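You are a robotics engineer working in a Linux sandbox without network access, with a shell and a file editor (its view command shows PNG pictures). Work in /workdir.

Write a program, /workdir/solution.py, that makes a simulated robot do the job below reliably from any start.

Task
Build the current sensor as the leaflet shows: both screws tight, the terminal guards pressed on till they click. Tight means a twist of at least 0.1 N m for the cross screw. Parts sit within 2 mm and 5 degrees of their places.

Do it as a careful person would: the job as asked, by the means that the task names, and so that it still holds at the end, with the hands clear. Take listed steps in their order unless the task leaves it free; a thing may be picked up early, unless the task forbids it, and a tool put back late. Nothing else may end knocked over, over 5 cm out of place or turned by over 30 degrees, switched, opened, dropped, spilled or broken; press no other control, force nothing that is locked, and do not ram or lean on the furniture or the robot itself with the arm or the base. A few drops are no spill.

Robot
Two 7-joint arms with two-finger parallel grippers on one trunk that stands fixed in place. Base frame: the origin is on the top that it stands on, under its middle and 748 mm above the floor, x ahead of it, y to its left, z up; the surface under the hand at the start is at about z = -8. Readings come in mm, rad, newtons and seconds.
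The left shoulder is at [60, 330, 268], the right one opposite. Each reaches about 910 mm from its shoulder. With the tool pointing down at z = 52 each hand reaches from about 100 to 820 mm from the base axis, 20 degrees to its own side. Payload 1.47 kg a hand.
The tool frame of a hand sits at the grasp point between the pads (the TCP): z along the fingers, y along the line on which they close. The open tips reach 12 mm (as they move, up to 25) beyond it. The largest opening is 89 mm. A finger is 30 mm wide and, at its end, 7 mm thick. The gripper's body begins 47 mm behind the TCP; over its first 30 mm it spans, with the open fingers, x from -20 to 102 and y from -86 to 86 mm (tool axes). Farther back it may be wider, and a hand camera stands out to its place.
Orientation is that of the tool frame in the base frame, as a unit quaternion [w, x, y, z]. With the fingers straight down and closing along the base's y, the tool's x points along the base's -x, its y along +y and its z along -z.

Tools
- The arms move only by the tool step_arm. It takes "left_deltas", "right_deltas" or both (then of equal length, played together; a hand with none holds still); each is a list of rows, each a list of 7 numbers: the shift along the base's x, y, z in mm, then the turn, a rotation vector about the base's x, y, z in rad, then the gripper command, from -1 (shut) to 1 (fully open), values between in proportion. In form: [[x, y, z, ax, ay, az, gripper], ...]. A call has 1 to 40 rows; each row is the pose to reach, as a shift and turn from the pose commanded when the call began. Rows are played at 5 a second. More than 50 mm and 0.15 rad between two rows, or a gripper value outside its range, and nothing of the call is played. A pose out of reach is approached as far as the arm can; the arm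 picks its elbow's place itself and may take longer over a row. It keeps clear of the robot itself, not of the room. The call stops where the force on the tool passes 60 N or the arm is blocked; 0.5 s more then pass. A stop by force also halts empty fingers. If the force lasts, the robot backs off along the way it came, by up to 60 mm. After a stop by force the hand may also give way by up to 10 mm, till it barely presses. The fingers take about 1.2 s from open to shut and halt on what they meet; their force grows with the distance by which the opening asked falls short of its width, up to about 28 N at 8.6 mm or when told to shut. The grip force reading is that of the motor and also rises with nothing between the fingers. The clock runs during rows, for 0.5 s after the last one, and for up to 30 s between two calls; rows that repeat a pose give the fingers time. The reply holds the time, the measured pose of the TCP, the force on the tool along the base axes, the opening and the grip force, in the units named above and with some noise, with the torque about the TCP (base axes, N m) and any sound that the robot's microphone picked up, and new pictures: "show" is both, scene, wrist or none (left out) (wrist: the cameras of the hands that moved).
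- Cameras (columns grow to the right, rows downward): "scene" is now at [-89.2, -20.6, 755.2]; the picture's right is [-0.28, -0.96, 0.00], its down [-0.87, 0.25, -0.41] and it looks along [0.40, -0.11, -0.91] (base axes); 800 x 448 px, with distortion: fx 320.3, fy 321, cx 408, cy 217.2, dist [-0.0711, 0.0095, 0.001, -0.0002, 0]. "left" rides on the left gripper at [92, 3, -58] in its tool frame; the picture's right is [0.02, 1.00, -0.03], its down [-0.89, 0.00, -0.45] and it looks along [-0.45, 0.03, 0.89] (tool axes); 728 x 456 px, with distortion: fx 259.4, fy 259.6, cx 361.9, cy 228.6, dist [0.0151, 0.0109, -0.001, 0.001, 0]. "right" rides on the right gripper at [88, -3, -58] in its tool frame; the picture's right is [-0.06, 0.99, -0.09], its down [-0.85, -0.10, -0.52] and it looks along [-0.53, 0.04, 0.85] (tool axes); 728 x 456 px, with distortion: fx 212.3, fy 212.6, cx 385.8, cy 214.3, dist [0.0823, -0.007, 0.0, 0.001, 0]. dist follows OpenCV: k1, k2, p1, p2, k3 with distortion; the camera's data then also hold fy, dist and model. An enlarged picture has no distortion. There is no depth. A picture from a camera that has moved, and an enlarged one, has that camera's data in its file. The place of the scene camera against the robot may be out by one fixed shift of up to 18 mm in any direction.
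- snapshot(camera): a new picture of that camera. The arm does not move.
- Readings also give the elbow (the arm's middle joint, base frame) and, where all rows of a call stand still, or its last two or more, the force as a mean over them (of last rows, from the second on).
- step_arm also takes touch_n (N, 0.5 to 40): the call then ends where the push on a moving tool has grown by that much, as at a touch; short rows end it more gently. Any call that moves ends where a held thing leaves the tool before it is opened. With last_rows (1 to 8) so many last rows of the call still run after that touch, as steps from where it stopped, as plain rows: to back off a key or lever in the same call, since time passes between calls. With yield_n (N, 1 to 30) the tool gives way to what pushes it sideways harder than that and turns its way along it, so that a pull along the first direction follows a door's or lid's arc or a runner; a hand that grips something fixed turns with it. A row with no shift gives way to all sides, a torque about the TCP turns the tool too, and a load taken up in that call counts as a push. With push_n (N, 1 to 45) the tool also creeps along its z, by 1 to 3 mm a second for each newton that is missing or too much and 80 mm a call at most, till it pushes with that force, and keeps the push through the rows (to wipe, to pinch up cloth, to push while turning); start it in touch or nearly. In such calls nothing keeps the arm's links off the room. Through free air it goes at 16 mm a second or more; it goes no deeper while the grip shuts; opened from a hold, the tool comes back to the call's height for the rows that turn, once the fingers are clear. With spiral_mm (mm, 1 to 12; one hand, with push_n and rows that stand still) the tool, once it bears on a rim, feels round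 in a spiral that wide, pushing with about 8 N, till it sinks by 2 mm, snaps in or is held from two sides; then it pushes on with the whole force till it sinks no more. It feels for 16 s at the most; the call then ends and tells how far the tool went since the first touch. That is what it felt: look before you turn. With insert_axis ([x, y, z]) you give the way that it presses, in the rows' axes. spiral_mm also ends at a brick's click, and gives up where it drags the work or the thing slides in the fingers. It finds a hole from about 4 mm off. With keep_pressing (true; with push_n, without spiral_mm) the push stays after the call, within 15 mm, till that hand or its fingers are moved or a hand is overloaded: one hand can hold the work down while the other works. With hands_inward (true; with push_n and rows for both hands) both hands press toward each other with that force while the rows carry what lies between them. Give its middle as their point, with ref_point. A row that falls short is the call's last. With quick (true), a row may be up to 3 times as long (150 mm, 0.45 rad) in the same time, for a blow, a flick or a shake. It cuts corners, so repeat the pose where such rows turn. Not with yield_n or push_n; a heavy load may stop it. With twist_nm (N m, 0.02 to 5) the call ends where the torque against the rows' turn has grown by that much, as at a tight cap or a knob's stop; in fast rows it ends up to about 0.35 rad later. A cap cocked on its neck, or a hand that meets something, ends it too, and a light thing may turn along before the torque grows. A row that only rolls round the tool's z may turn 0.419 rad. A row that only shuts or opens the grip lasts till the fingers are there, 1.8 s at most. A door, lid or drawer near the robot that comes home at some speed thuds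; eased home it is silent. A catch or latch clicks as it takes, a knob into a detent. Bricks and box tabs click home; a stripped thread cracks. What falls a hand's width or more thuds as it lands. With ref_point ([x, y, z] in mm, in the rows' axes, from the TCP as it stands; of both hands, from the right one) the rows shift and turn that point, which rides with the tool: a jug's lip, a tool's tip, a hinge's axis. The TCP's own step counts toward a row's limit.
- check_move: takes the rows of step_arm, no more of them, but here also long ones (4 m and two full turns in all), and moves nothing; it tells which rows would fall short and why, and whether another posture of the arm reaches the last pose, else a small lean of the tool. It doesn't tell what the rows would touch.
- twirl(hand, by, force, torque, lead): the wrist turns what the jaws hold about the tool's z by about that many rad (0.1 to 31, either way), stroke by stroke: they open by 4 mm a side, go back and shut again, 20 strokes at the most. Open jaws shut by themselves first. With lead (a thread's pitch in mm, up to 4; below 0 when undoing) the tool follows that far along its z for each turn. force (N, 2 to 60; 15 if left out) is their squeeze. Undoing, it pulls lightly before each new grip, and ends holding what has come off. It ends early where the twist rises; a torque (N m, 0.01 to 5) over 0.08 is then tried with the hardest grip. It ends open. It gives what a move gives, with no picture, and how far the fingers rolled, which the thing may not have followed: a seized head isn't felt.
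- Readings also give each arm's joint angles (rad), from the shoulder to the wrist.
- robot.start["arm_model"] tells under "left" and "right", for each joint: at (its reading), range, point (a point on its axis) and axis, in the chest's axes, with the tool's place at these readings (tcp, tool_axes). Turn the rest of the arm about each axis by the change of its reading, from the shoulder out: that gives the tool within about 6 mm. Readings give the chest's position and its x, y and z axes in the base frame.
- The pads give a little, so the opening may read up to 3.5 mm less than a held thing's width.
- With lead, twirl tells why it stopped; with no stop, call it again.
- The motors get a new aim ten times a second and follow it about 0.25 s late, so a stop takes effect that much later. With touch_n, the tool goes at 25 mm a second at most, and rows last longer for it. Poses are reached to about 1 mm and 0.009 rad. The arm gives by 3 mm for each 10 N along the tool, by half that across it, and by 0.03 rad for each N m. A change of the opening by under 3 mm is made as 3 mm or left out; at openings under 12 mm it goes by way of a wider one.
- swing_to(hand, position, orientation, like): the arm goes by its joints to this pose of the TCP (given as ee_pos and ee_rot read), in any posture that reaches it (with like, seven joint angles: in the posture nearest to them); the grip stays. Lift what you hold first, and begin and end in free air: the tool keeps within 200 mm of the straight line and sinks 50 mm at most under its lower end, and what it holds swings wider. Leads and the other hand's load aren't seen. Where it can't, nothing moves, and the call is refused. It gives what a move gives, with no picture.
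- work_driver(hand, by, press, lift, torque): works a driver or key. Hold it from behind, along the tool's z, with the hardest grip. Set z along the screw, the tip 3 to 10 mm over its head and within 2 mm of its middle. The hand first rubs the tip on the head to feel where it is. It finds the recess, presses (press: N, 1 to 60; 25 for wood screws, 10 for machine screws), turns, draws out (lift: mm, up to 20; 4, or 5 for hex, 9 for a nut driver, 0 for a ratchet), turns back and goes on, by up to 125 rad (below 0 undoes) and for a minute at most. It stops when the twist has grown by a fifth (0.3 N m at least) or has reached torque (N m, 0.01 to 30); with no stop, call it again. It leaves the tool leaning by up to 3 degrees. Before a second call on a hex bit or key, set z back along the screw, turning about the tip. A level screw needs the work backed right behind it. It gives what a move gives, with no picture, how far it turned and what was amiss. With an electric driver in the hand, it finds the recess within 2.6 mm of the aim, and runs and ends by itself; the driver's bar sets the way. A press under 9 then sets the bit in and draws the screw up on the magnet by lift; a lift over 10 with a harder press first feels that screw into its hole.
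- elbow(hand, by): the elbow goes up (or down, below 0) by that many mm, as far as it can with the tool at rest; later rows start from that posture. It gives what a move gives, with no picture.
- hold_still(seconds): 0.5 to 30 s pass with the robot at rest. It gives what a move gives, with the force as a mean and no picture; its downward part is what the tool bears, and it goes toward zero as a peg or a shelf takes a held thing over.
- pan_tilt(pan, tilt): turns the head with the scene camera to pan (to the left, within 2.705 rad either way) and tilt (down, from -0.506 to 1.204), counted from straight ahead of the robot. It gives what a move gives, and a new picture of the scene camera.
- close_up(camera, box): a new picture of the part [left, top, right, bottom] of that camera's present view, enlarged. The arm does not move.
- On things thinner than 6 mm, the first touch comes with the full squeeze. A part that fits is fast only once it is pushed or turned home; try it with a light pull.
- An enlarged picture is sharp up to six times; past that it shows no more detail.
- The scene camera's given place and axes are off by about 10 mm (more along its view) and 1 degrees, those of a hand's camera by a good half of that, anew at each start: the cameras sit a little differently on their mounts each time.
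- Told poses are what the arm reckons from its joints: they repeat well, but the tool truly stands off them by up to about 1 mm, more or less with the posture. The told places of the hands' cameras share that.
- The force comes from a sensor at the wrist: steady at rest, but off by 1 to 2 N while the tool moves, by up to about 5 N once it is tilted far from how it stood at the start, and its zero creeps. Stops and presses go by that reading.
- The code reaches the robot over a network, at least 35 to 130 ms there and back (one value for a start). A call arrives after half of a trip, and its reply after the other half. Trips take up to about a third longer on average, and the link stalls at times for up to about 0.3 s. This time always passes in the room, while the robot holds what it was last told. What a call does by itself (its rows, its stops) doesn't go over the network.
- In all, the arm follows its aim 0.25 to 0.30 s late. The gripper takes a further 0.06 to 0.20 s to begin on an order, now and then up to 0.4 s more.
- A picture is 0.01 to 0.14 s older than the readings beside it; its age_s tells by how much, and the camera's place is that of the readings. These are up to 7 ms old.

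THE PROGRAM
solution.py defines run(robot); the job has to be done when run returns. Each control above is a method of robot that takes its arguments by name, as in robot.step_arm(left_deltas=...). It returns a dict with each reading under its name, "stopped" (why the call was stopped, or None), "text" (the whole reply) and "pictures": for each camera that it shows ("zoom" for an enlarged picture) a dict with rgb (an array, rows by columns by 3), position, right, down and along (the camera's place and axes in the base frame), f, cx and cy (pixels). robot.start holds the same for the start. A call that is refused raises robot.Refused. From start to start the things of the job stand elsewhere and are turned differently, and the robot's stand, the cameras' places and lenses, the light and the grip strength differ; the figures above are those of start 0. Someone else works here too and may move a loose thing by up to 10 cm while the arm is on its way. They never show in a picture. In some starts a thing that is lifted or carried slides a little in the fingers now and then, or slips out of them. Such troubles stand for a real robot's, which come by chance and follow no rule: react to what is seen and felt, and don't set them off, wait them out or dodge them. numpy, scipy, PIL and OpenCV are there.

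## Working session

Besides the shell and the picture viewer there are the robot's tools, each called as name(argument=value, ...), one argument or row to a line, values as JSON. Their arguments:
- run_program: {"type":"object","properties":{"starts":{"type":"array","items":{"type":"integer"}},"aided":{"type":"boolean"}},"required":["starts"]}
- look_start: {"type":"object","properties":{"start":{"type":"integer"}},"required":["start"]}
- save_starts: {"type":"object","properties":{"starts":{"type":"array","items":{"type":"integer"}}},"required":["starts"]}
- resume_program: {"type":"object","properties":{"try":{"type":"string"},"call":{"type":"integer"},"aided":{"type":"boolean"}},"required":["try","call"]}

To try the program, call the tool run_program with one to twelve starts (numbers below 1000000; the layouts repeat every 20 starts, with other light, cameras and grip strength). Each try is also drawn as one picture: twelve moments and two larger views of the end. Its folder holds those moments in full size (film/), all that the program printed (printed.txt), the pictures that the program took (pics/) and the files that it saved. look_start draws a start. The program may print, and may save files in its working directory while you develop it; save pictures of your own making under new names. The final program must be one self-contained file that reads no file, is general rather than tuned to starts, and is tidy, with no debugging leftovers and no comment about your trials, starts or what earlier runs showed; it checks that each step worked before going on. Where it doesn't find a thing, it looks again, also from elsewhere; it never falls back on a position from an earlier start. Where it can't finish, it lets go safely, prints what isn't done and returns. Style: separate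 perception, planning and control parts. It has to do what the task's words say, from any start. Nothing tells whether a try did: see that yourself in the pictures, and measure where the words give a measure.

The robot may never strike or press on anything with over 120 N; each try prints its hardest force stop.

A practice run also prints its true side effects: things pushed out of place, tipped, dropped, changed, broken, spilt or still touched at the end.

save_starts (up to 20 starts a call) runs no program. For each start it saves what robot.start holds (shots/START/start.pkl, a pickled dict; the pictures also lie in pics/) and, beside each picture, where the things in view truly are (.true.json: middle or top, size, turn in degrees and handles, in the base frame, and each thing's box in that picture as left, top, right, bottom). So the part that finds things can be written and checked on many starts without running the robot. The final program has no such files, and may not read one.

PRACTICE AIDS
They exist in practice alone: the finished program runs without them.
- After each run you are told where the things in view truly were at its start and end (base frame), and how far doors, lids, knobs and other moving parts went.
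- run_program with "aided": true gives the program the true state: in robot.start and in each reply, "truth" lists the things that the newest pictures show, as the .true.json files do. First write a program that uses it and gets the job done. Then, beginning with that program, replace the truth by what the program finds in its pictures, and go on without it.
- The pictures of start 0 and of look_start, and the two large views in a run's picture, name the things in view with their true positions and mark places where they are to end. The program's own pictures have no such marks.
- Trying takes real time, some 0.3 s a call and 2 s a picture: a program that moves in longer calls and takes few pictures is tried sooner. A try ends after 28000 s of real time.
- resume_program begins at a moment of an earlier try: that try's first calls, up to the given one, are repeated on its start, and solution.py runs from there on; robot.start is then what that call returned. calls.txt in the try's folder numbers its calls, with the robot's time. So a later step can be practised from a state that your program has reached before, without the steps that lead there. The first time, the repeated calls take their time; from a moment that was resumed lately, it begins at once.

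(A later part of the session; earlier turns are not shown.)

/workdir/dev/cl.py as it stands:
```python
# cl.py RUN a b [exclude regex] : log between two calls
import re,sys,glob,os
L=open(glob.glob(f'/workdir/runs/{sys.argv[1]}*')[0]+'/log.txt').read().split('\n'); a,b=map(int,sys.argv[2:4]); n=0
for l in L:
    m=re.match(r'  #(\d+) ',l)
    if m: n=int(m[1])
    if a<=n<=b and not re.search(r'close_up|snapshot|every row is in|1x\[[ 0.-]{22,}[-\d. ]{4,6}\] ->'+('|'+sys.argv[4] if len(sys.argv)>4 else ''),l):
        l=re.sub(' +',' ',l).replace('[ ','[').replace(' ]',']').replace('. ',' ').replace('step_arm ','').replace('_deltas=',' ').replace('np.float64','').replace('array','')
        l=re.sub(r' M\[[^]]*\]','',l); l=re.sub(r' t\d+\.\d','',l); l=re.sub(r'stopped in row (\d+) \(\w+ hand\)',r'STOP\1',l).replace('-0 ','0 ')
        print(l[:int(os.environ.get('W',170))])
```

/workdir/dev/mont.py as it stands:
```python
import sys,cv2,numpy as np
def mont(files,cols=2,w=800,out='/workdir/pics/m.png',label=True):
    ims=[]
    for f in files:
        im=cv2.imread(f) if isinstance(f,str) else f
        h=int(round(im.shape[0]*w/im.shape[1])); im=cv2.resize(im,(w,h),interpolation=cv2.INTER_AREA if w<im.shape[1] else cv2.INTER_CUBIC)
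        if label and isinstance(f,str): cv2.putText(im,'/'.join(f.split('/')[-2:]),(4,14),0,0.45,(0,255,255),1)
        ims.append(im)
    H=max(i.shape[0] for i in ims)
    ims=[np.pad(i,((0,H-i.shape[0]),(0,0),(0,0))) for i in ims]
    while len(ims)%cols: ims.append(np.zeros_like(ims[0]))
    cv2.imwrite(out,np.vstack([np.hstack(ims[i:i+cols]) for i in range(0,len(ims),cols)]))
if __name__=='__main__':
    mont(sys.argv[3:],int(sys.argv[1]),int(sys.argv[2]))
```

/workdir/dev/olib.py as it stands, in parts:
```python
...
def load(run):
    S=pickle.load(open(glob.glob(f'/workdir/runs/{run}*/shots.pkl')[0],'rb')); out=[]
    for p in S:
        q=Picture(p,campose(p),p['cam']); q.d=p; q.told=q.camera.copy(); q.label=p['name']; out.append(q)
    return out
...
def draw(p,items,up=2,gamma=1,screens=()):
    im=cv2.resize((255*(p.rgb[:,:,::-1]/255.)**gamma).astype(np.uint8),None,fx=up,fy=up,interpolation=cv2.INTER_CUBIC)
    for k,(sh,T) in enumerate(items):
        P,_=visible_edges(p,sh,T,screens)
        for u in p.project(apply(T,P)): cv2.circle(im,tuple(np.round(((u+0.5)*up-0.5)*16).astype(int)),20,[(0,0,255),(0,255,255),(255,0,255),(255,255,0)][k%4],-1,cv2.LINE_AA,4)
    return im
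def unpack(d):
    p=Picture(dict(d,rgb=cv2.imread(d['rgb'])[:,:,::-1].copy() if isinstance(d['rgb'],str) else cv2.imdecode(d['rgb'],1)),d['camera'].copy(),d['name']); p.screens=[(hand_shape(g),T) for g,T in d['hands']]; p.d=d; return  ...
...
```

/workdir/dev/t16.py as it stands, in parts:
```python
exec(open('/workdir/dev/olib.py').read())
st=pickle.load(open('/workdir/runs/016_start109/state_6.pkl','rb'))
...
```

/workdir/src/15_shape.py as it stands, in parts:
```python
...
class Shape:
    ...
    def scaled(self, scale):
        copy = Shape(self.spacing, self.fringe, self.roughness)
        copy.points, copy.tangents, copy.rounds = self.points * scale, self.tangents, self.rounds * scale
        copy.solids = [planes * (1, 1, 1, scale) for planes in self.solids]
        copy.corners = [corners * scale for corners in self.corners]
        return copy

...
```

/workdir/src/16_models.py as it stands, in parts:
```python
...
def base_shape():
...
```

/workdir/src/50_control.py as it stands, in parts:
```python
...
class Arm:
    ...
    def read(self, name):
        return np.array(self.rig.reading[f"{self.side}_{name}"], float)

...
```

View /workdir/runs/028_start100/film.png

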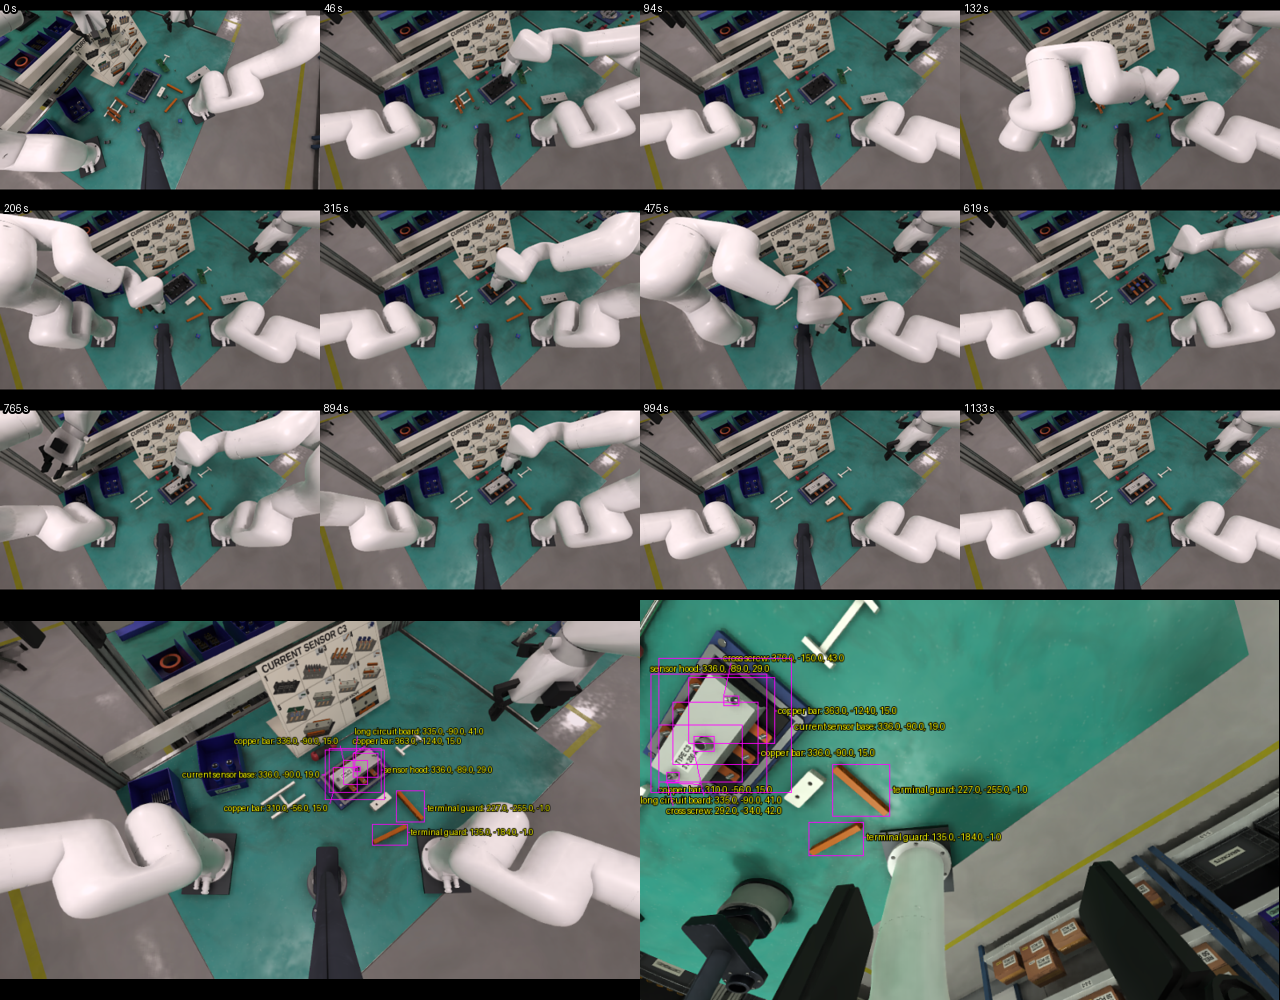

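```bash
cd /workdir && python3 dev/cl.py 028_start102 600 790 '^  #|^settle|^neigh|^base|^   [a-z]' | cut -c1-120 | awk '!/^held/ || (++n%4==1)' | head -40; echo; python3 dev/cl.py 028_start107 195 430 '^  #|^settle|^neigh|^base|^   [a-z]' | cut -c1-120 | awk '!/^held/ || (++n%4==1)' | head -60
```

```text
look bar 0.95 [442.47 449.19 -7.92] [-1.91 -2.03 0.02] 0
check 0.96 [-0.09 -0.29 -0.25]
at grasp [0.63 0.34 0.3]
held 0.89 [0.92 -0.36 -0.04] [0 -3 -1.] at [33.79 -0.36 25.24]
crept True [-0.31 0.2 -2.35]
crept True [-0.04 -0.08 -0.44]
seated 0.95 [0.11 0.16 -0.14] [0 0 -0.]
===== bar call 641 real 631
plans [('left', (2.7), ([396., 377., 6.])), None]
look bar 0.97 [396.61 377.15 3.84] [0.59 0.65 0.18] 1
check 0.97 [0.24 -0.25 0.55]
at grasp [0.28 -0.73 -0.33]
held 0.97 [-0.22 0.61 -0.51] [-1 2 12.] at [49.23 0.61 23.69]
crept True [-0.09 0.21 -15.4]
crept True [-0.31 0.28 -15.37]
crept True [-0.17 0.54 -7.39]
slid? 0.49880072162335276 0.9579380539513013
held 0.96 [-0.76 -0.2 -10.12] [0 241 -8.] at [48.44 0.14 12.68]
crept True [-0.26 -0.27 -15.88]
crept True [-0.1 -0.42 -15.9]
crept True [1.06 0.13 -15.45]
TROUBLE Trouble('the bar does not go in') ['fit_part', 'put_in', 'insert'] call 707
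laid down bar [340 -300 -7.47] [-0.2 -0.28 -3.59]
===== bar call 716 real 721
plans [('right', (0.7), ([340., -298., 10.])), None]
look bar 0.95 [339.79 -299.51 -7.25] [-0.16 -0.99 -15.42] 0
check 0.95 [0.15 -0.25 0.23]
at grasp [-0.31 0.67 -1.29]
held 0.92 [0.23 -0.02 0.04] [0 0 2.] at [34.39 -0.2 25.]
crept True [-0.62 -1.74 -15.72]
crept True [-0.21 -1.26 -15.9]
crept True [-0.25 -0.25 -15.07]
crept True [0.35 -1.47 -15.69]
held 0.9 [0.08 -0.17 -0.07] [0 3 -0.] at [34.5 -0.25 24.02]
crept True [-0.94 -0.63 -16.18]
crept True [1.86 -0.48 -15.6]
TROUBLE Trouble('the bar does not go in') ['fit_part', 'put_in', 'insert'] call 788

look bar 0.6 [169.77 -54.86 -5.64] [3.85 0.61 -13.79] 8
plans [None, ('left', (2.0), ([343., 284., 9.])), None]
look bar 0.88 [343.34 283.68 6.96] [-0.2 -0.33 -0.07] 7
check 0.88 [0.75 0.47 -1.59]
at grasp [0.18 0.31 -2.42]
TROUBLE Lost('the bar did not come between the fingers') ['fit_part', 'fetch', 'take', 'grasp'] call 213
===== bar call 213 real 213
survey 
plans [None, ('left', (7.2), ([346., 280., -0.])), None]
look bar 0.83 [344.46 276.13 6.25] [-1.7 -4.08 8.58] 9
check 0.94 [-0.35 -0.42 -0.21]
at grasp [-0.34 0.25 -0.55]
held 0.9 [0.33 -0.19 0.18] [0 4 4.] at [52.53 -0.19 24.42]
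crept True [-0.16 0.54 -0.21]
seated 0.91 [-0.51 0.17 0.54] [0 -0.01 -0.]
===== bar call 272 real 281
plans [('left', (2.0), ([371., 375., -0.])), None]
look bar 0.91 [370.47 374.22 -2.37] [-0.35 -0.55 -0.11] 0
check 0.94 [0.14 0.17 0.64]
at grasp [0.39 0.11 -1.03]
held 0.9 [0.19 0.28 -0.2] [0 2 1.] at [35.73 0.06 24.52]
crept True [0.44 1.15 -16.94]
crept True [-0.09 0.2 -0.47]
seated 0.89 [-0.05 0 0.71] [0.01 -0.01 -0.]
===== bar call 316 real 320
plans [None]
make way bar [384.97 228.37 -0.89] 1.695978621286915
look bar 0.6 [377.42 223.55 12.57] [-7.58 -5.03 15.38] 9
check 0.53 [-0.18 0.06 -0.36]
at grasp [-0.14 -0.5 0.14]
TROUBLE Lost('the bar has slipped out of the fingers') ['fit_part', 'fetch', 'make_way', 'take', 'move', 'play', 'check_
===== bar call 332 real 330
survey 
plans [('left', (0.2), ([378., 227., 6.]))]
look bar 0.63 [372.35 225.35 11.74] [-5.55 -1.54 7.76] 10
check 0.5 [-0.13 -0.62 -1.07]
at grasp [-0.84 0.36 -0.23]
slid? 0.5242381546651306 0.5781210202851078
slid? 0.5499866054280333 0.5720131345178731
held 0.55 [0 0.2 0.48] [0 -8 -0.] at [36.13 -0.31 25.95]
crept True [-0.05 0.48 -13.05]
slid? 0.5651452731243014 0.5895436617524521
crept True [-0.96 0.33 -13.11]
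slid? 0.5683244230083744 0.5886290508628116
crept True [-0.81 0.76 -13.19]
slid? 0.572402455275323 0.5762867261218881
crept True [-0.68 -0.2 -12.82]
slid? 0.5634338623542996 0.5936252603407299
held 0.56 [0.14 0.06 -0.17] [0 7 1.] at [36.26 -0.47 25.18]
crept True [-2.14 0.55 -12.82]
slid? 0.554234816201275 0.5804910976786767
crept True [1.33 0.96 -12.85]
TROUBLE Trouble('the bar does not go in') ['fit_part', 'put_in', 'insert'] call 426
laid down bar [280 260 -2.9] [0.32 -0.1 -3.31]
```

```bash
cd /workdir && cat > dev/show.py <<'E'
# show.py RUN label [indices] | show.py RUN:call RUN:call ... : overlays of kept pictures
exec(open('/workdir/dev/olib.py').read())
def get(name):
    run=glob.glob(f'/workdir/runs/{name}*')[0]; D=pickle.load(open(f'{run}/kept.pkl','rb')); st=sorted(glob.glob(f'{run}/state_*'))
    scale=float(os.environ.get('S',0)) or pickle.load(open(st[0],'rb'))['scale']
    return [dict(d,scale=scale) for d in D]
if ':' in sys.argv[1]:
    D=[]
    for a in sys.argv[1:]:
        name,calls=a.split(':'); A=get(name)
        for c in calls.split(','):
            lab=c.rstrip('0123456789'); n=int(c[len(lab):]); D.append(min((d for d in A if d['label'].startswith(lab)),key=lambda d:abs(d['n']-n)))
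            if D[-1]['label']=='tip': D[-1:]=[d for d in A if d['n']==D[-1]['n']]
else:
    D=[d for d in get(sys.argv[1]) if d['label'] in sys.argv[2].split(',')]
    if len(sys.argv)<4: print([d['n'] for d in D]); sys.exit()
    D=[D[int(i)] for i in sys.argv[3].split(',')]
ims=[]
for d in D:
    p=unpack(d); scale=d['scale']; sh=next((k.shape for k in KINDS if k.name==d.get('kind')),base_shape()).scaled(scale)
    im=draw(p,[(sh,d['fit'])]+[(globals()[n+'_shape']().scaled(scale),T) for n,T in d.get('more',[])] if 'fit' in d and not os.environ.get('RAW') else [],2 if p.size[0]<1000 else 1,float(os.environ.get('G',0.8))); cv2.putText(im,f"{d['label']} #{d['n']}",(8,30),0,1,(0,255,255),2); ims.append(im)
n=len(ims); cols=1 if n==1 else 2 if n<=4 else 3; mont(ims,cols,{1:1000,2:640,3:500}[cols])
E
python3 dev/show.py 028_start102:base760,held760 028_start107:look360,held390
```

```text
(no output)
```

View /workdir/pics/m.png

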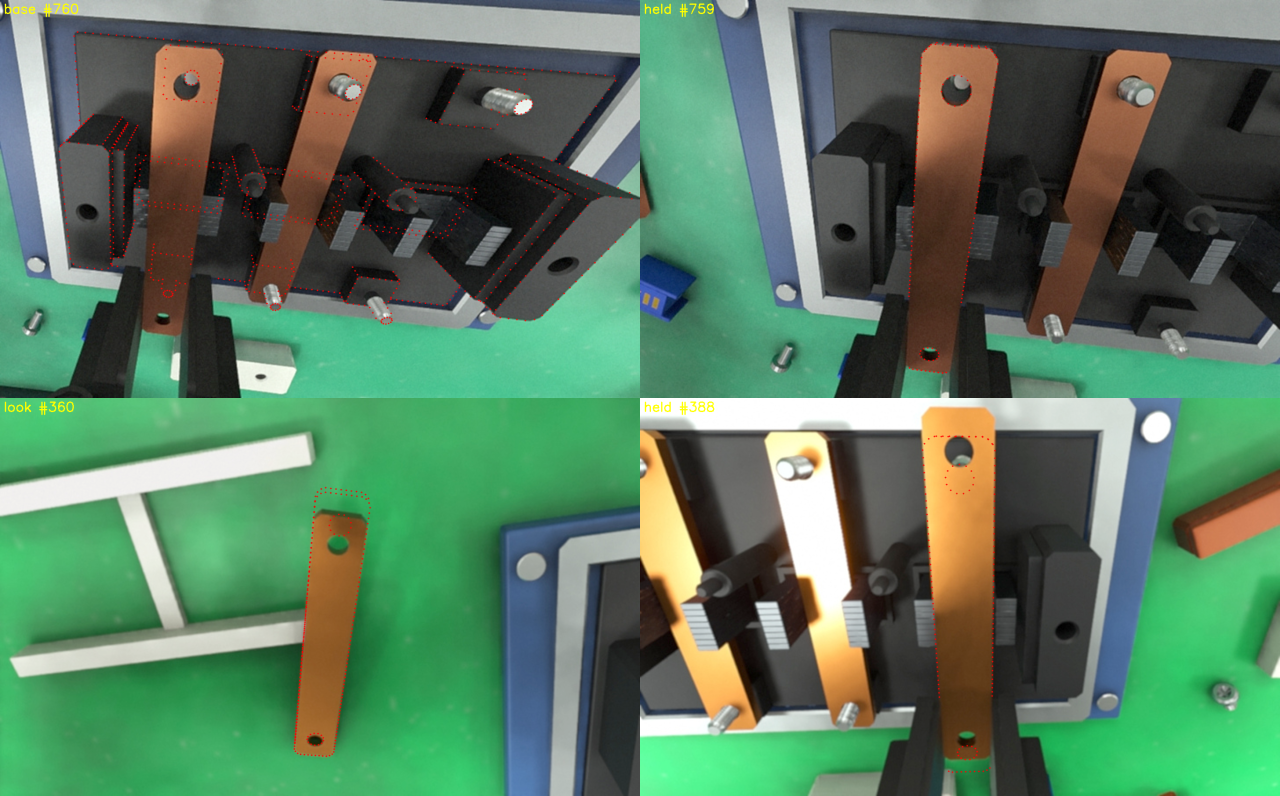

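```bash
cd /workdir && W=150 python3 dev/cl.py 028_start102 738 790 '^held|^base' | sed 's/touch_n=5.0//; s/ g1.*[0-9] / /'
```

```text
 #740 right 1x[2 1 -10 0 -0.01 0.01 -1.]  -> [294.9, 182.4, 66.7] F[-0.2, 0.1, -0.7] 
 #741 right 1x[-1 0 -7 0 0 0 -1.]  -> [293.8, 182.4, 60.0] F[-0.1, 0.2, -0.5] 
 #745 right 1x[0 0 -3 0 0 0 -1.]  -> [294.0, 182.4, 56.4] F[-0.1, 0.6, -0.5] 
 #746 right 1x[0 0 -2 0 0 0 -1.]  -> [293.9, 182.5, 55.0] F[0.0, 0.2, -0.4] 
 #747 right 1x[0 0 -3 0 0 0 -1.]  -> [294.2, 183.2, 53.7] F[0.0, -0.5, 3.1] 
 #748 right 1x[0 -1 -17 0 0.01 0 -1.]  -> [294.6, 183.8, 53.5] F[0.2, -0.1, 0.7] STOP1: TOUCH
crept True [-0.62 -1.74 -15.72]
 #749 right 1x[0 0 5 0 0 0 -1.] -> [293.9, 183.3, 58.4] F[0.3, 0.3, -0.7] 
 #753 right 1x[0 -1 -2 0 0.01 0 -1.]  -> [294.0, 182.4, 56.7] F[0.4, 0.1, -0.5] 
 #754 right 1x[0 0 -2 0 0 -0.01 -1.]  -> [294.1, 181.3, 54.3] F[-0.1, 0.0, -0.6] 
 #755 right 1x[0 1 -3 0 0 0.01 -1.]  -> [294.5, 183.3, 53.8] F[-0.7, -0.9, 3.2] 
 #756 right 1x[0 -1 -18 0 0 0 -1.]  -> [294.4, 183.5, 53.6] F[0.1, -0.2, 0.5] STOP1: TOUCH
crept True [-0.21 -1.26 -15.9]
 #757 right 1x[0 0 5 0 0 0 -1.] -> [294.1, 183.0, 58.8] F[0.2, 0.1, -0.7] 
 #761 right 1x[0 -2 -2 0 0 0 -1.]  -> [294.4, 180.7, 57.0] F[-0.4, -0.2, -0.8] 
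 #762 right 1x[0 1 -2 0 0 0 -1.]  -> [294.3, 181.6, 54.4] F[-0.1, 0.0, -0.7] 
 #763 right 1x[0 0 -3 0 0 0 -1.]  -> [294.7, 182.9, 53.4] F[-0.1, 0.3, 2.8] 
 #764 right 1x[0 -1 -17 -0.01 0.01 0 -1.]  -> [294.6, 182.5, 53.0] F[0.1, -0.5, -0.1] STOP1: TOUCH
crept True [-0.25 -0.25 -15.07]
 #765 right 1x[0 0 6 0 0 0 -1.] -> [294.1, 182.2, 59.5] F[-0.1, 0.1, -0.9] 
 #769 right 1x[1 1 -3 0 0.01 0 -1.]  -> [295.3, 182.9, 56.4] F[0.0, -0.4, -0.8] 
 #770 right 1x[-1 0 -2 0 0 0 -1.]  -> [294.3, 182.8, 54.0] F[-0.2, -0.2, -0.6] 
 #771 right 1x[0 0 -2 0 0 0 -1.]  -> [294.6, 183.2, 53.5] F[-0.3, -0.7, 1.7] 
 #772 right 1x[0 0 -17 0 0 0 -1.]  -> [294.3, 183.5, 53.5] F[0.3, -0.2, 0.5] STOP1: TOUCH
crept True [0.35 -1.47 -15.69]
 #773 right 1x[0 0 5 0 0 0 -1.] -> [293.8, 183.4, 58.2] F[-0.3, 0.0, -0.6] 
 #777 right 1x[1 -1 -2 0 0.01 0 -1.]  -> [295.2, 182.5, 55.7] F[-0.1, 0.2, -0.4] 
 #778 right 1x[0 0 -1 0 0 0 -1.]  -> [295.3, 182.4, 54.9] F[0.1, 0.1, -0.5] 
 #779 right 1x[0 0 -4 0 0 0 -1.]  -> [295.5, 182.8, 53.8] F[0.1, 0.1, 0.3] STOP1: TOUCH
crept True [-0.94 -0.63 -16.18]
 #780 right 1x[0 0 5 0 0 0 -1.] -> [295.2, 182.3, 58.7] F[0.1, -0.3, -0.5] 
 #784 right 1x[-1 0 -2 0 0 0 -1.]  -> [293.6, 182.3, 56.5] F[0.0, 0.2, -0.7] 
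 #785 right 1x[0 0 -2 0 0 0 -1.]  -> [294.7, 182.3, 54.8] F[0.3, -0.1, -0.7] 
 #786 right 1x[-1 0 -3 0 0 0 -1.]  -> [293.7, 182.8, 53.4] F[0.0, 0.0, 2.3] 
 #787 right 1x[0 -1 -17 0 0 0 -1.]  -> [292.8, 182.7, 53.4] F[-0.2, 0.1, -0.7] STOP1: TOUCH
crept True [1.86 -0.48 -15.6]
 #788 right 1x[0 0 5 0 0 0 -1.] -> [293.0, 182.6, 58.5] F[0.2, -0.2, -0.5] 
TROUBLE Trouble('the bar does not go in') ['fit_part', 'put_in', 'insert'] call 788
 #790 right 20x[71 -506 -12 0.02 -0.01 2.4 -1.] -> [364.0, -324.7, 46.4] F[0.1, -0.1, -0.6] 
```

```bash
cd /workdir && W=200 python3 dev/cl.py 028_start106 125 132 '^held|^base|^settle'; python3 dev/cl.py 028_start106 132 190 '^  #' | grep 'core\|TROU' | head; python3 - <<'E'
import pickle
D=pickle.load(open('/workdir/runs/028_start106/kept.pkl','rb'))
seen=set()
for d in D:
    if d['n']>132 and d['truth']:
        for t in d['truth']:
            s=str(t)[:150]
            if 'core' in s and s[:70] not in seen: seen.add(s[:70]); print(d['n'],d['label'],s)
E
python3 dev/show.py 028_start106:survey160
```

```text
 #125 left 1x[0 0 -4 0 0 0 -0.43] touch_n=5.0 -> [238.0, 307.0, 34.5] F[0.0, -0.1, -0.5] g25.1 
 #126 left 1x[0 0 -2 0 0 0 -0.43] touch_n=5.0 -> [238.5, 307.2, 32.6] F[0.0, -0.1, -0.3] g25.1 
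at grasp [-0.62 -0.38 -0.42]
 #127 left 2x[0 0 0 0 0 0 -1.] -> [238.4, 307.2, 32.6] F[0.3, -0.1, -0.2] g15.2 
 #128 left 4x[0 0 30 0 0 0 -1.] -> [237.8, 306.6, 62.4] F[-0.1, -0.4, -0.8] g15.2 
 #129 left 7x[0 0 175 0 0 0 -1.] -> [237.6, 307.5, 238.1] F[0.0, 0.0, -0.9] g15.2 
 #130 swing_to hand=left position=[499.02 298.05 396.93] like=[0.56 -0.79 -0.34 2.67 1.23 0 0.09] REFUSED it found no way there; nothing moved
 #132 left 32x[261 -9 159 1.11 -1.07 -2.01 -1.] -> [357.4, 338.8, 244.1] F[0.1, -0.5, -0.1] g0.0 heard: thud | STOP9: the held thing left the tool; the commanded pose is now the measured one heard=thu
TROUBLE Lost('the core has slipped out of the fingers') ['fit_part', 'put_in', 'insert', 'travel', 'swing_above', 'swing', 'play', 'check_load'] call 132
===== core call 132 real 144
TROUBLE Lost('the core has slipped out of the fingers') ['fit_part', 'put_in', 'insert', 'travel', 'swing_above', 'swing', 'play', 'check_load'] call 132
===== core call 132 real 144
 core 0.87 [277 196 7.] 0 
 core 0.73 [509 353 6.] 179 
look core 0.89 [276.65 195.75 -4.] [-0.23 0.08 0.04] 0
===== core call 189 real 199
make way core [509.42 352.57 6.26] None
TROUBLE Lost('the core lies where no hand gets at it') ['fit_part', 'fetch', 'make_way'] call 189
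===== core call 189 real 199
```

View /workdir/pics/m.png

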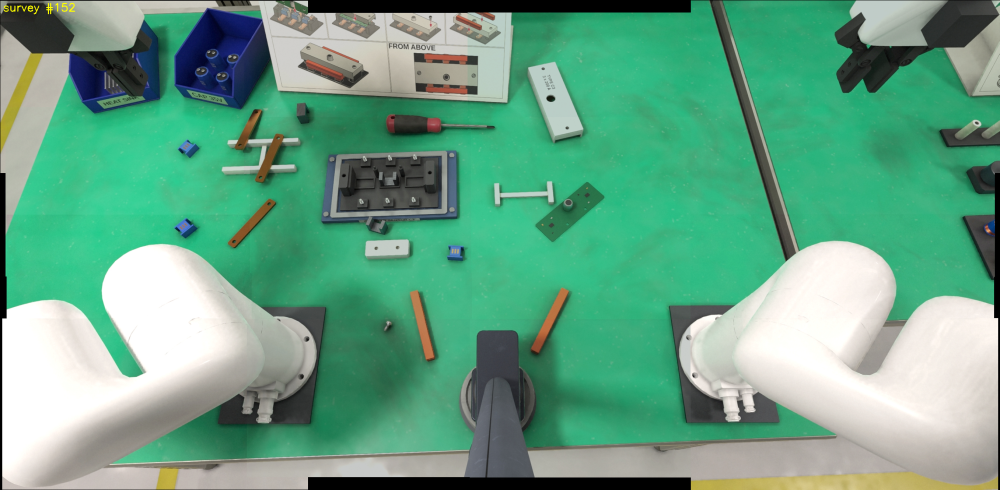

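```bash
cd /workdir && W=190 python3 dev/cl.py 028_start104 690 806 '^base|^settle|touch_n|swing_to| [0-9]+x\[' | sed 's/F\[[^]]*\]//'; python3 dev/show.py 028_start104:tip805,tip1037 028_start105:look706,survey730
```

```text
held 0.92 [0.22 -0.18 0.29] [0 2 11.] at [-12.71 0.32 20.35]
 #691 left 2x[0 0 0 0 0 0 -0.65] -> [366.2, -111.5, 66.6]  g15.2 
 #692 left 6x[0 0 60 0 0 0 -0.65] -> [366.3, -111.6, 126.7]  g15.2 
 #693 left 1x[0 0 25 0 0 0 -0.65] -> [365.9, -111.6, 151.2]  g15.2 
 #695 right 2x[0 0 0 0 0 0 -0.55] -> [310.0, -409.8, 320.1]  g19.5 
 #697 right 11x[47 286 -205 0 0 0.69 -0.55] -> [356.8, -123.9, 114.6]  g19.5 
seated 0.73 [-0.26 -0.02 -1.05] [-0.02 0.03 2.19]
 #704 twirl hand=right by=31 force=15 lead=0.85 -> [357.9, -123.9, 75.8]  g0.0 fingers rolled: 0.0 | strokes: 0 | stopped: the jaws are shut, and hold nothing
 #705 right 2x[0 0 0 0 0 0 -0.55] -> [358.3, -123.7, 76.2]  g20.0 
 #706 right 4x[0 0 40 0 0 0 -0.55] -> [358.1, -124.2, 116.0]  g20.0 
===== tighten call 708 real 731
plans [('right', (1.4), ([482., -153., 8.]))]
 #709 right 2x[0 0 0 0 0 0 -0.17] -> [358.2, -124.2, 115.7]  g36.8 
 #711 right 19x[124 -20 37 0 0 -2.34 -0.17] -> [482.5, -143.9, 153.5]  g36.8 
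neighbour terminal guard 0.6546047339300781 [0.48 -1.53 -0.06]
look screwdriver 0.79 [485.93 -157.37 9.59] [4.35 0.84 2.03] 91
 #716 right 5x[-6 3 -91 -0.03 -0.21 0.02 -0.17] -> [476.1, -141.0, 61.9]  g36.8 
check 0.73 [-0.79 -0.63 0.23]
at grasp [-0.21 0.38 -0.43]
 #723 right 2x[0 0 0 0 0 0 -1.] -> [486.0, -142.1, 26.6]  g27.2 
 #724 right 3x[-2 0 30 0 0 0 -1.] -> [484.1, -142.8, 55.6]  g27.2 
 #726 right 10x[-147 132 166 1.08 -0.09 0.18 -1.] -> [336.8, -10.2, 222.0]  g26.5 
 #727 left 2x[0 0 0 0 0 0 0.07] -> [310.3, 409.8, 320.1]  g47.2 
 #729 left 11x[4 -327 41 -0.49 -0.08 0.29 0.07] -> [313.7, 83.0, 360.5]  g47.2 
slid? 0.6620256710312609 0.8730843363647102
held 0.87 [0.84 0.16 1.64] [0 -102 6.] at [14.98 0.16 21.42]
at grasp [0.31 0.28 0.15]
 #736 left 2x[0 0 0 0 0 0 -1.] -> [328.5, 32.7, 273.8]  g29.2 
 #737 right 2x[0 0 0 0 0 0 0.01] -> [337.1, -10.2, 222.1]  g45.2 
 #738 right 4x[-3 -89 45 0 0 0 0.01] -> [333.9, -98.8, 267.2]  g45.2 
 #741 left 8x[26 -154 -15 0.31 0.24 0.58 -1.] -> [353.8, -122.9, 259.7]  g29.2 
slid? 0.5711087702973694 0.6710119567110943
held 0.67 [-1.09 -0.07 2.09] [4 -18 -0.] at [-1.33 -0.07 83.65]
 #745 right 2x[0 0 0 0 0 0 1.] -> [309.7, -410.1, 319.9]  g88.8 
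tip 0.61 [-0.85 2.75 178.58] screw 0.67 0.6 way [-3.89 0.73 -12.81]
tip 0.59 [-0.8 2.81 178.27] screw 0.74 0.7 way [0.28 -0.77 -6.16]
 #759 work_driver hand=left by=60 press=10 lift=4 torque=0.25 -> [353.3, -118.4, 230.9]  g29.2 turned: 9.652
 #760 left 1x[0 0 5 0 0 0 -1.] -> [353.0, -118.0, 235.9]  g29.2 
 #761 left 3x[0 0 25 0 0 0 -1.] -> [353.4, -118.2, 261.6]  g29.2 
tip 0.61 [-0.15 1.26 178.23] screw 0.7 -1.4 way [1.63 -1.17 -25.7]
tip 0.61 [-0.13 1.21 178.25] screw 0.73 -1.3 way [1.62 -1.11 -25.65]
tip 0.61 [-0.17 1.21 178.22] screw 0.74 -1.3 way [1.63 -1.09 -25.7]
tip 0.59 [-0.18 1.42 178.1] screw 0.73 -1.3 way [1.51 -1.04 -25.81]
 #780 work_driver hand=left by=60 press=10 lift=4 torque=0.25 -> [353.7, -119.5, 228.5]  g29.2 turned: 12.497
 #781 left 1x[0 0 5 0 0 0 -1.] -> [353.4, -119.7, 233.9]  g29.2 
 #782 left 3x[0 0 25 0 0 0 -1.] -> [354.2, -120.1, 258.7]  g29.2 
tip 0.59 [-0.94 1.1 177.8] screw 0.71 -3.2 way [1.08 -1.17 -26.91]
tip 0.59 [-0.92 1.21 177.72] screw 0.7 -3.2 way [1.08 -1.06 -26.99]
tip 0.59 [-0.89 1.18 177.71] screw 0.7 -3.2 way [1.1 -1.1 -26.98]
tip 0.6 [-0.79 0.7 177.96] screw 0.71 -3.3 way [1.47 -1.36 -26.78]
 #801 work_driver hand=left by=60 press=10 lift=4 torque=0.25 -> [351.1, -123.9, 227.0]  g29.2 turned: 3.944 | stopped: the twist has grown
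 #802 left 1x[0 0 5 0 0 0 -1.] -> [351.0, -123.7, 231.7]  g29.2 
tip 0.59 [-2.69 -0.13 181.91] screw 0.17 -5.0 way [0.81 -0.77 -3.74]
TROUBLE Trouble('the tip of the screwdriver is not to be seen at the screw') ['tighten_screws', 'drive', 'measure_tip'] call 805
```

View /workdir/pics/m.png

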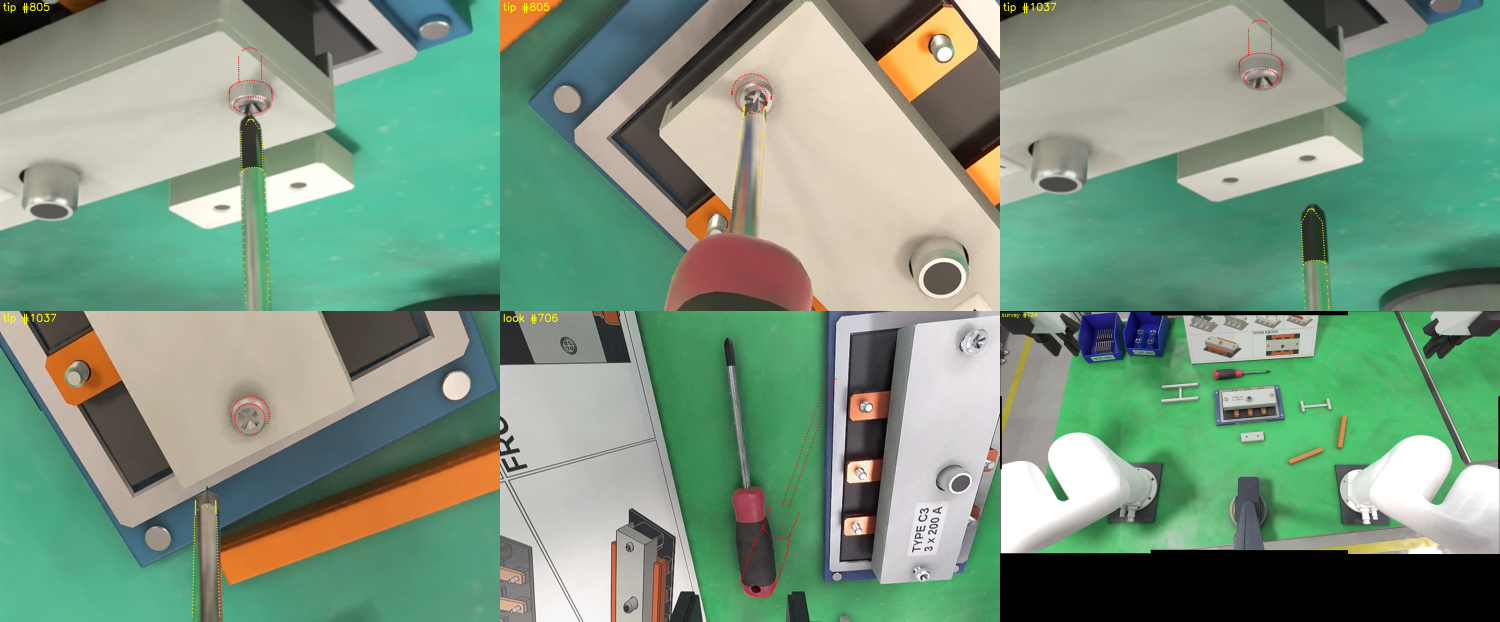

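```bash
cd /workdir && W=150 python3 dev/cl.py 028_start104 761 772 '^base|^settle|^tip'; grep '^base' runs/028_start104/log.txt | tail -16 | sed 's/  */ /g' | tr '\n' ';'; echo; W=170 python3 dev/cl.py 028_start104 806 834 '^base|^settle|^tip|^   [a-z]'; W=170 python3 dev/cl.py 028_start104 1044 1053 '^base|^settle|^tip'
```

```text
 #761 left 3x[0 0 25 0 0 0 -1.] -> [353.4, -118.2, 261.6] F[0.6, 0.4, -1.6] g29.2 
 #762 left 11x[-2 -2 -12 0 -0.01 -1.41 -1.] touch_n=3.0 -> [350.4, -119.5, 253.8] F[0.5, 0.4, -1.4] g29.2 
 #763 left 5x[1 -1 -10 0.01 0 -0.57 -1.] touch_n=3.0 -> [351.7, -119.3, 253.5] F[0.2, 0.2, -1.3] g29.2 
 #767 left 5x[1 -2 -20 0 -0.01 -0.57 -1.] touch_n=3 -> [351.6, -119.4, 253.5] F[0.2, 0.2, -1.3] g29.2 
 #771 left 5x[1 -2 -20 0 -0.01 -0.57 -1.] touch_n=3 -> [351.6, -119.4, 253.5] F[0.2, 0.2, -1.3] g29.2 
base 0.69 [-0.08 -0.16 -0.12] 0;base 0.77 [-0.21 0.31 -0.41] 1;base 0.0 [0. 0. 0.] 0;base 0.81 [ 0.03 0.08 -0.52] -3;base 0.66 [0.17 0.05 0.21] 4;base 0.7 [-0.29 -0.31 0.73] 0;base 0.68 [-0.16 0.15 0.05] 0;base 0.6 [1.06 0.29 1.68] -3;base 0.53 [ 0.14 -0.14 -0.64] 0;base 0.58 [-0.07 0.01 0.01] 2;base 0.95 [ 0.3 0.3 -0.2] -1;base 0.89 [-0.38 0.46 0.12] 4;base 0.52 [ 0.8 -0.71 1.17] 1;base 0.54 [-2.34 2.03 -0.32] -12;base 0.52 [-0.22 0.13 2.08] 0;base 0.55 [ 2.53 -0.41 0.6 ] 6;
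 #806 swing_to hand=right position=[379.67 -518.49 209.02] like=[0.68 -0.97 -1.17 2.4 -0.6 1.18 0.4] -> [379.7, -518.6, 209.1] F[0.5, -0.1, 0.2] g88.8 [0.66 -0.94 -1.17 2
 #807 swing_to hand=right position=[310 -410 320.] like=[0.91 -1.13 -0.65 2.35 -0.6 1.79 0.46] -> [309.6, -409.6, 320.3] F[0.5, -0.3, 0.0] g88.8 [0.84 -1.09 -0.63 2.36 -0
 #809 left 23x[-23 161 40 -0.32 0.64 2.72 -1.] -> [328.2, 37.4, 272.0] F[0.8, 0.1, -1.3] g29.2 
 #810 right 2x[0 0 0 0 0 0 0.01] -> [309.7, -409.8, 319.9] F[0.5, -0.5, 0.1] g45.2 
 #812 right 14x[58 319 -52 0.68 0.92 -1.14 0.01] -> [368.3, -91.0, 267.6] F[0.4, -0.7, -0.6] g45.2 
slid? 0.6985357167114148 0.7368880642150807
held 0.7 [1.23 -0.49 0.06] [5 17 -0.] at [1.02 -0.01 83.23]
 #815 right 3x[-21 71 -41 0.01 -0.01 0 0.01] touch_n=5.0 -> [346.9, -20.0, 226.7] F[0.4, -0.8, -0.7] g45.2 
 #816 right 1x[-3 9 -5 0 0 0 0.01] touch_n=5.0 -> [344.1, -10.8, 221.6] F[0.1, -0.9, -0.6] g45.2 
 #817 right 1x[-1 3 -2 0 0 0 0.01] touch_n=5.0 -> [343.2, -7.8, 219.8] F[0.2, -1.0, -0.4] g45.2 
 #818 right 1x[0 2 -1 0 0 0 0.01] touch_n=5.0 -> [343.3, -6.0, 218.5] F[0.3, -1.0, -0.5] g45.2 
at grasp [-0.47 -0.26 0.19]
 #819 right 2x[0 0 0 0 0 0 -1.] -> [343.1, -6.2, 218.6] F[-1.6, -2.0, -0.2] g28.0 
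 #820 left 2x[0 0 0 0 0 0 0.07] -> [328.6, 37.6, 271.8] F[0.7, 0.0, -0.4] g48.0 
 #821 left 4x[-14 46 88 0 0 0 0.07] -> [314.5, 82.1, 360.1] F[0.8, 0.1, -0.7] g48.0 
 #822 left 3x[0 0 75 0 0 0 0.07] -> [314.3, 82.7, 435.1] F[0.9, 0.0, -0.4] g48.0 
 #823 swing_to hand=left position=[310 410 320.] like=[0.91 -1.13 -0.65 2.35 -0.6 1.79 0.46] -> [310.0, 409.2, 320.2] F[0.4, 0.0, -0.4] g48.0 [0.85 -1.09 -0.63 2.36 -0.56
 #825 right 10x[147 -136 -167 -1.08 0.1 -0.19 -1.] -> [489.9, -142.0, 51.2] F[0.2, -0.7, 0.0] g27.5 
 #826 right 1x[1 0 -22 0 0 0 -1.] touch_n=3.0 -> [491.1, -142.6, 33.5] F[-0.1, -0.8, -0.3] g27.5 STOP1: TOUCH
laid down screwdriver [486.03 -156.2 6.79] [-0.68 0.68 -12.26]
 #827 right 2x[0 0 0 0 0 0 -0.17] -> [491.0, -142.1, 33.6] F[0.4, -1.0, -0.4] g37.2 
 #828 right 3x[11 -1 44 0 0 0 -0.17] -> [501.8, -142.9, 77.2] F[0.0, -0.6, -0.2] g37.2 
===== tighten call 828 real 1148
plans [('right', (2.9), ([487., -152., 19.]))]
 #830 right 5x[-22 0 91 -0.02 -0.3 0 -0.17] -> [480.1, -143.6, 168.2] F[0.2, -0.4, 0.1] g37.2 
neighbour terminal guard 0.6880942641727614 [-0.41 0.18 -0.1]
look screwdriver 0.39 [452.02 -110.16 7.53] [-34.68 46.59 -11.54] 90
TROUBLE Lost('the screwdriver is not where it seemed to be') ['tighten_screws', 'fetch_driver', 'fetch', 'take', 'look_closely'] call 833
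===== tighten call 833 real 1152
 #834 swing_to hand=right position=[310 -410 320.] like=[0.91 -1.13 -0.65 2.35 -0.6 1.79 0.46] -> [309.7, -410.1, 319.8] F[0.4, -0.2, -0.1] g37.2 [0.85 -1.09 -0.64 2.36 -
 #1044 right 14x[63 316 -63 0.71 0.88 -1.06 0.01] -> [373.2, -93.8, 256.9] F[0.7, -0.9, -0.7] g45.2 
slid? 0.3086715040446341 0.483266177688225
held 0.48 [-12.36 -6.65 10.5] [9 -163 1.] at [-6.5 -7.22 104.5]
 #1047 right 4x[-31 68 -53 -0.03 0.14 -0.07 0.01] touch_n=5.0 -> [342.0, -26.1, 204.1] F[0.5, -0.7, -0.7] g45.2 
 #1048 right 1x[-3 9 -5 0 0 0 0.01] touch_n=5.0 -> [338.9, -16.4, 198.7] F[0.3, -0.9, -0.7] g45.2 
 #1049 right 1x[-1 3 -1 0 0 0 0.01] touch_n=5.0 -> [338.2, -13.6, 197.4] F[0.2, -1.0, -0.7] g45.2 
 #1050 right 1x[-1 1 -1 0 0 0 0.01] touch_n=5.0 -> [337.1, -12.6, 196.5] F[0.2, -0.9, -0.6] g45.2 
at grasp [0.4 0.4 -0.14]
 #1051 right 2x[0 0 0 0 0 0 -1.] -> [338.1, -13.7, 195.7] F[1.9, -3.9, -0.5] g6.0 
 #1052 right 2x[0 0 0 0 0 0 0.01] -> [337.1, -12.0, 196.7] F[0.7, -0.9, -0.8] g44.8 
 #1053 right 2x[10 -34 19 0 0 0 0.01] -> [347.3, -46.7, 216.4] F[0.6, -0.8, -0.7] g44.8 
TROUBLE Lost('the screwdriver did not come between the fingers') ['free_hands', 'hand_over', 'grasp'] call 1053
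```

```bash
cd /workdir && python3 dev/cl.py 028_start102 315 333 '^base|^settle|^   [a-z]|touch_n' | cut -c1-130; python3 dev/cl.py 028_start105 488 500 '^base|^settle|touch_n' | cut -c1-130;  python3 dev/cl.py 028_start100 655 700 '^  #|^settle' | cut -c1-130 | head -12; grep -h '^held' runs/02[78]*/log.txt | sed 's/  */ /g; s/\[ /[/g' | awk '{gsub(/[\[\]]/,""); if (($3^2+$4^2+$5^2)>2 || ($6^2+$7^2)>900) print}' | head -30; python3 dev/show.py 028_start102:held326,look560 028_start105:held494 028_start100:base680
```

```text
slid? 0.6176939818918342 0.6870463428138788
held 0.62 [0.09 -0.05 0.05] [0 0 -6.] at [3.66 0.48 44.41]
crept False [-0.26 1.01 1.58]
slid? 0.47443787822992023 0.7155201331191753
held 0.72 [-1.54 0.1 12.61] [1 -166 5.] at [2.12 0.57 57.02]
 #324 left 3x[0 0 24 0 0 0 -1.] -> [327.4, 173.6, 72.3] F[0.0, 0.0, 0.2] g14.8 
slid? 0.449652282283149 0.5836457259554242
held 0.58 [14.9 0.27 7.61] [1 325 -6.] at [17.02 0.84 64.63]
TROUBLE Trouble('the core has shifted in the fingers') ['fit_part', 'put_in', 'insert', 'look'] call 326
 #328 left 15x[-27 246 -13 -0.21 -0.2 1.62 -1.] -> [299.8, 419.6, 58.3] F[-0.4, -0.1, 0.5] g14.8 
laid down core [300 420 -7.47] [-0.2 0.3 0.01]
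 #331 left 2x[0 0 0 0 0 0 -0.44] -> [300.2, 419.8, 28.5] F[-0.2, -0.2, 0.8] g25.2 
 #332 left 4x[0 0 45 0 0 0 -0.44] -> [299.9, 419.9, 73.8] F[0.0, -0.2, 0.4] g25.2 
===== core call 332 real 320
plans [None]
make way core [312.53 418.77 -25.99] None
TROUBLE Lost('the core lies where no hand gets at it') ['fit_part', 'fetch', 'make_way'] call 332
===== core call 332 real 320
 #333 left 1x[0 0 25 0 0 0 -0.44] -> [299.8, 419.2, 98.7] F[-0.3, -0.1, 0.5] g25.2 
 #489 right 7x[63 10 -79 0.14 0.23 -0.39 -1.] -> [484.8, -8.1, 157.9] F[0.1, 0.3, -0.1] g15.6 
swing by rows [0.41 0.09 0.17 2.33 -1.55 0.18 0.45] [-0.4 0.16 1.02 2.33 -1.59 0.29 0.42]
 #490 swing_to hand=right position=[340.32 0.58 159.48] like=[0.89 -0.03 -0.02 2.29 0 0.89 0.76] -> [340.1, 0.5, 158.9] F[-0.3, 0.
 #492 right 2x[0 0 -74 0 0 0 -1.] -> [340.3, 0.3, 85.4] F[-0.1, 0.4, -0.3] g15.6 
slid? 0.33470051092412756 0.3672317956727595
held 0.33 [0.18 -0.45 -0.35] [4 11 -4.] at [7.7 -0.45 30.38]
TROUBLE Trouble('the board has shifted in the fingers') ['fit_part', 'put_in', 'insert', 'look'] call 494
 #496 right 13x[32 -400 -31 0 0 -0.11 -1.] -> [372.1, -398.8, 54.7] F[-0.2, 0.6, -0.3] g15.6 
laid down board [380 -400 -6.58] [0.47 0.3 -0.9]
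 #499 right 2x[0 0 0 0 0 0 -0.44] -> [371.6, -400.3, 25.3] F[-0.1, 0.5, 0.0] g24.3 
 #500 right 4x[0 0 45 0 0 0 -0.44] -> [371.7, -400.2, 70.4] F[-0.1, 0.5, 0.0] g24.3 
===== board call 500 real 459
plans [('right', (1.3), ([379., -400., 4.]))]
base 0.7 [0.08 -0.18 0.13] 6
crept True [-0.68 -0.62 -16.91]
held 0.92 [0.17 0.03 0.09] [2 9 -1.] at [0.76 -0.28 33.26]
base 0.73 [-0.23 0.78 -0.61] 0
crept True [-0.15 -1.08 -16.93]
held 0.87 [0.28 0.01 -0.16] [-1 16 1.] at [1.03 -0.27 33.11]
base 0.73 [0.05 -0.29 0.1] -1
crept True [-0.86 -0.27 -16.87]
held 0.85 [0.43 -0.05 -0.1] [0 4 -1.] at [1.46 -0.32 33.01]
base 0.64 [-0.03 0.96 -0.97] 2
crept True [0.78 0.09 -9.73]
held 0.79 [0.19 -0.21 -0.2] [0 11 1.] at [1.65 -0.53 32.81]
held 0.86 -5.13 0.1 4.61 1. 288. -9. at -18.25 0.1 24.99
held 0.92 -0.34 0.22 1.67 -0. -33. 2. at 36.45 0.02 26.57
held 0.88 -0.61 -0.32 1.88 0. -43. -3. at 51.27 -0.32 25.64
held 0.87 0.52 -0.07 2.07 4. 27. 9. at 0.82 -0.07 30.22
held 0.94 -0.29 -0.06 2.99 -0. -3. 1. at -0.33 -0.06 38.47
held 0.57 3.14 0.56 4.13 -3. 208. 4. at 2.21 0.56 39.47
held 0.6 1.36 -0.04 4.89 0. 68. -8. at 3.57 0.52 44.36
held 0.72 -1.54 0.1 12.61 1. -166. 5. at 2.12 0.57 57.02
held 0.58 14.9 0.27 7.61 1. 325. -6. at 17.02 0.84 64.63
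held 0.87 1.27 -0.26 4.22 -0. 27. -3. at 1.33 -0.26 39.95
held 0.96 -0.76 -0.2 -10.12 0. 241. -8. at 48.44 0.14 12.68
held 0.94 -0.29 0.15 1.65 -0. -46. 0. at 34.6 0.15 27.07
held 0.87 0.84 0.16 1.64 0. -102. 6. at 14.98 0.16 21.42
held 0.67 -1.09 -0.07 2.09 4. -18. -0. at -1.33 -0.07 83.65
held 0.43 5.63 -0.57 12.18 2. 88. 1. at 5.86 -0.57 94. 
held 0.48 -12.36 -6.65 10.5  9. -163. 1. at -6.5 -7.22 104.5 
held 0.55 -4.47 1.19 -0.86 -5. -53. -3. at -10.96 -6.03 103.64
held 0.88 -2.5 0.06 0.94 0. 26. -5. at -15.42 0.06 22.27
held 0.87 0.29 -0.27 8.54 1. -8. 2. at 0.37 -0.27 44.77
held 0.52 0.13 -0.51 1.44 -1. -31. -5. at 36.13 -0.51 25.47
held 0.79 0. -0.39 -0.45 -0. 47. 15. at -12.91 -0.39 19.66
```

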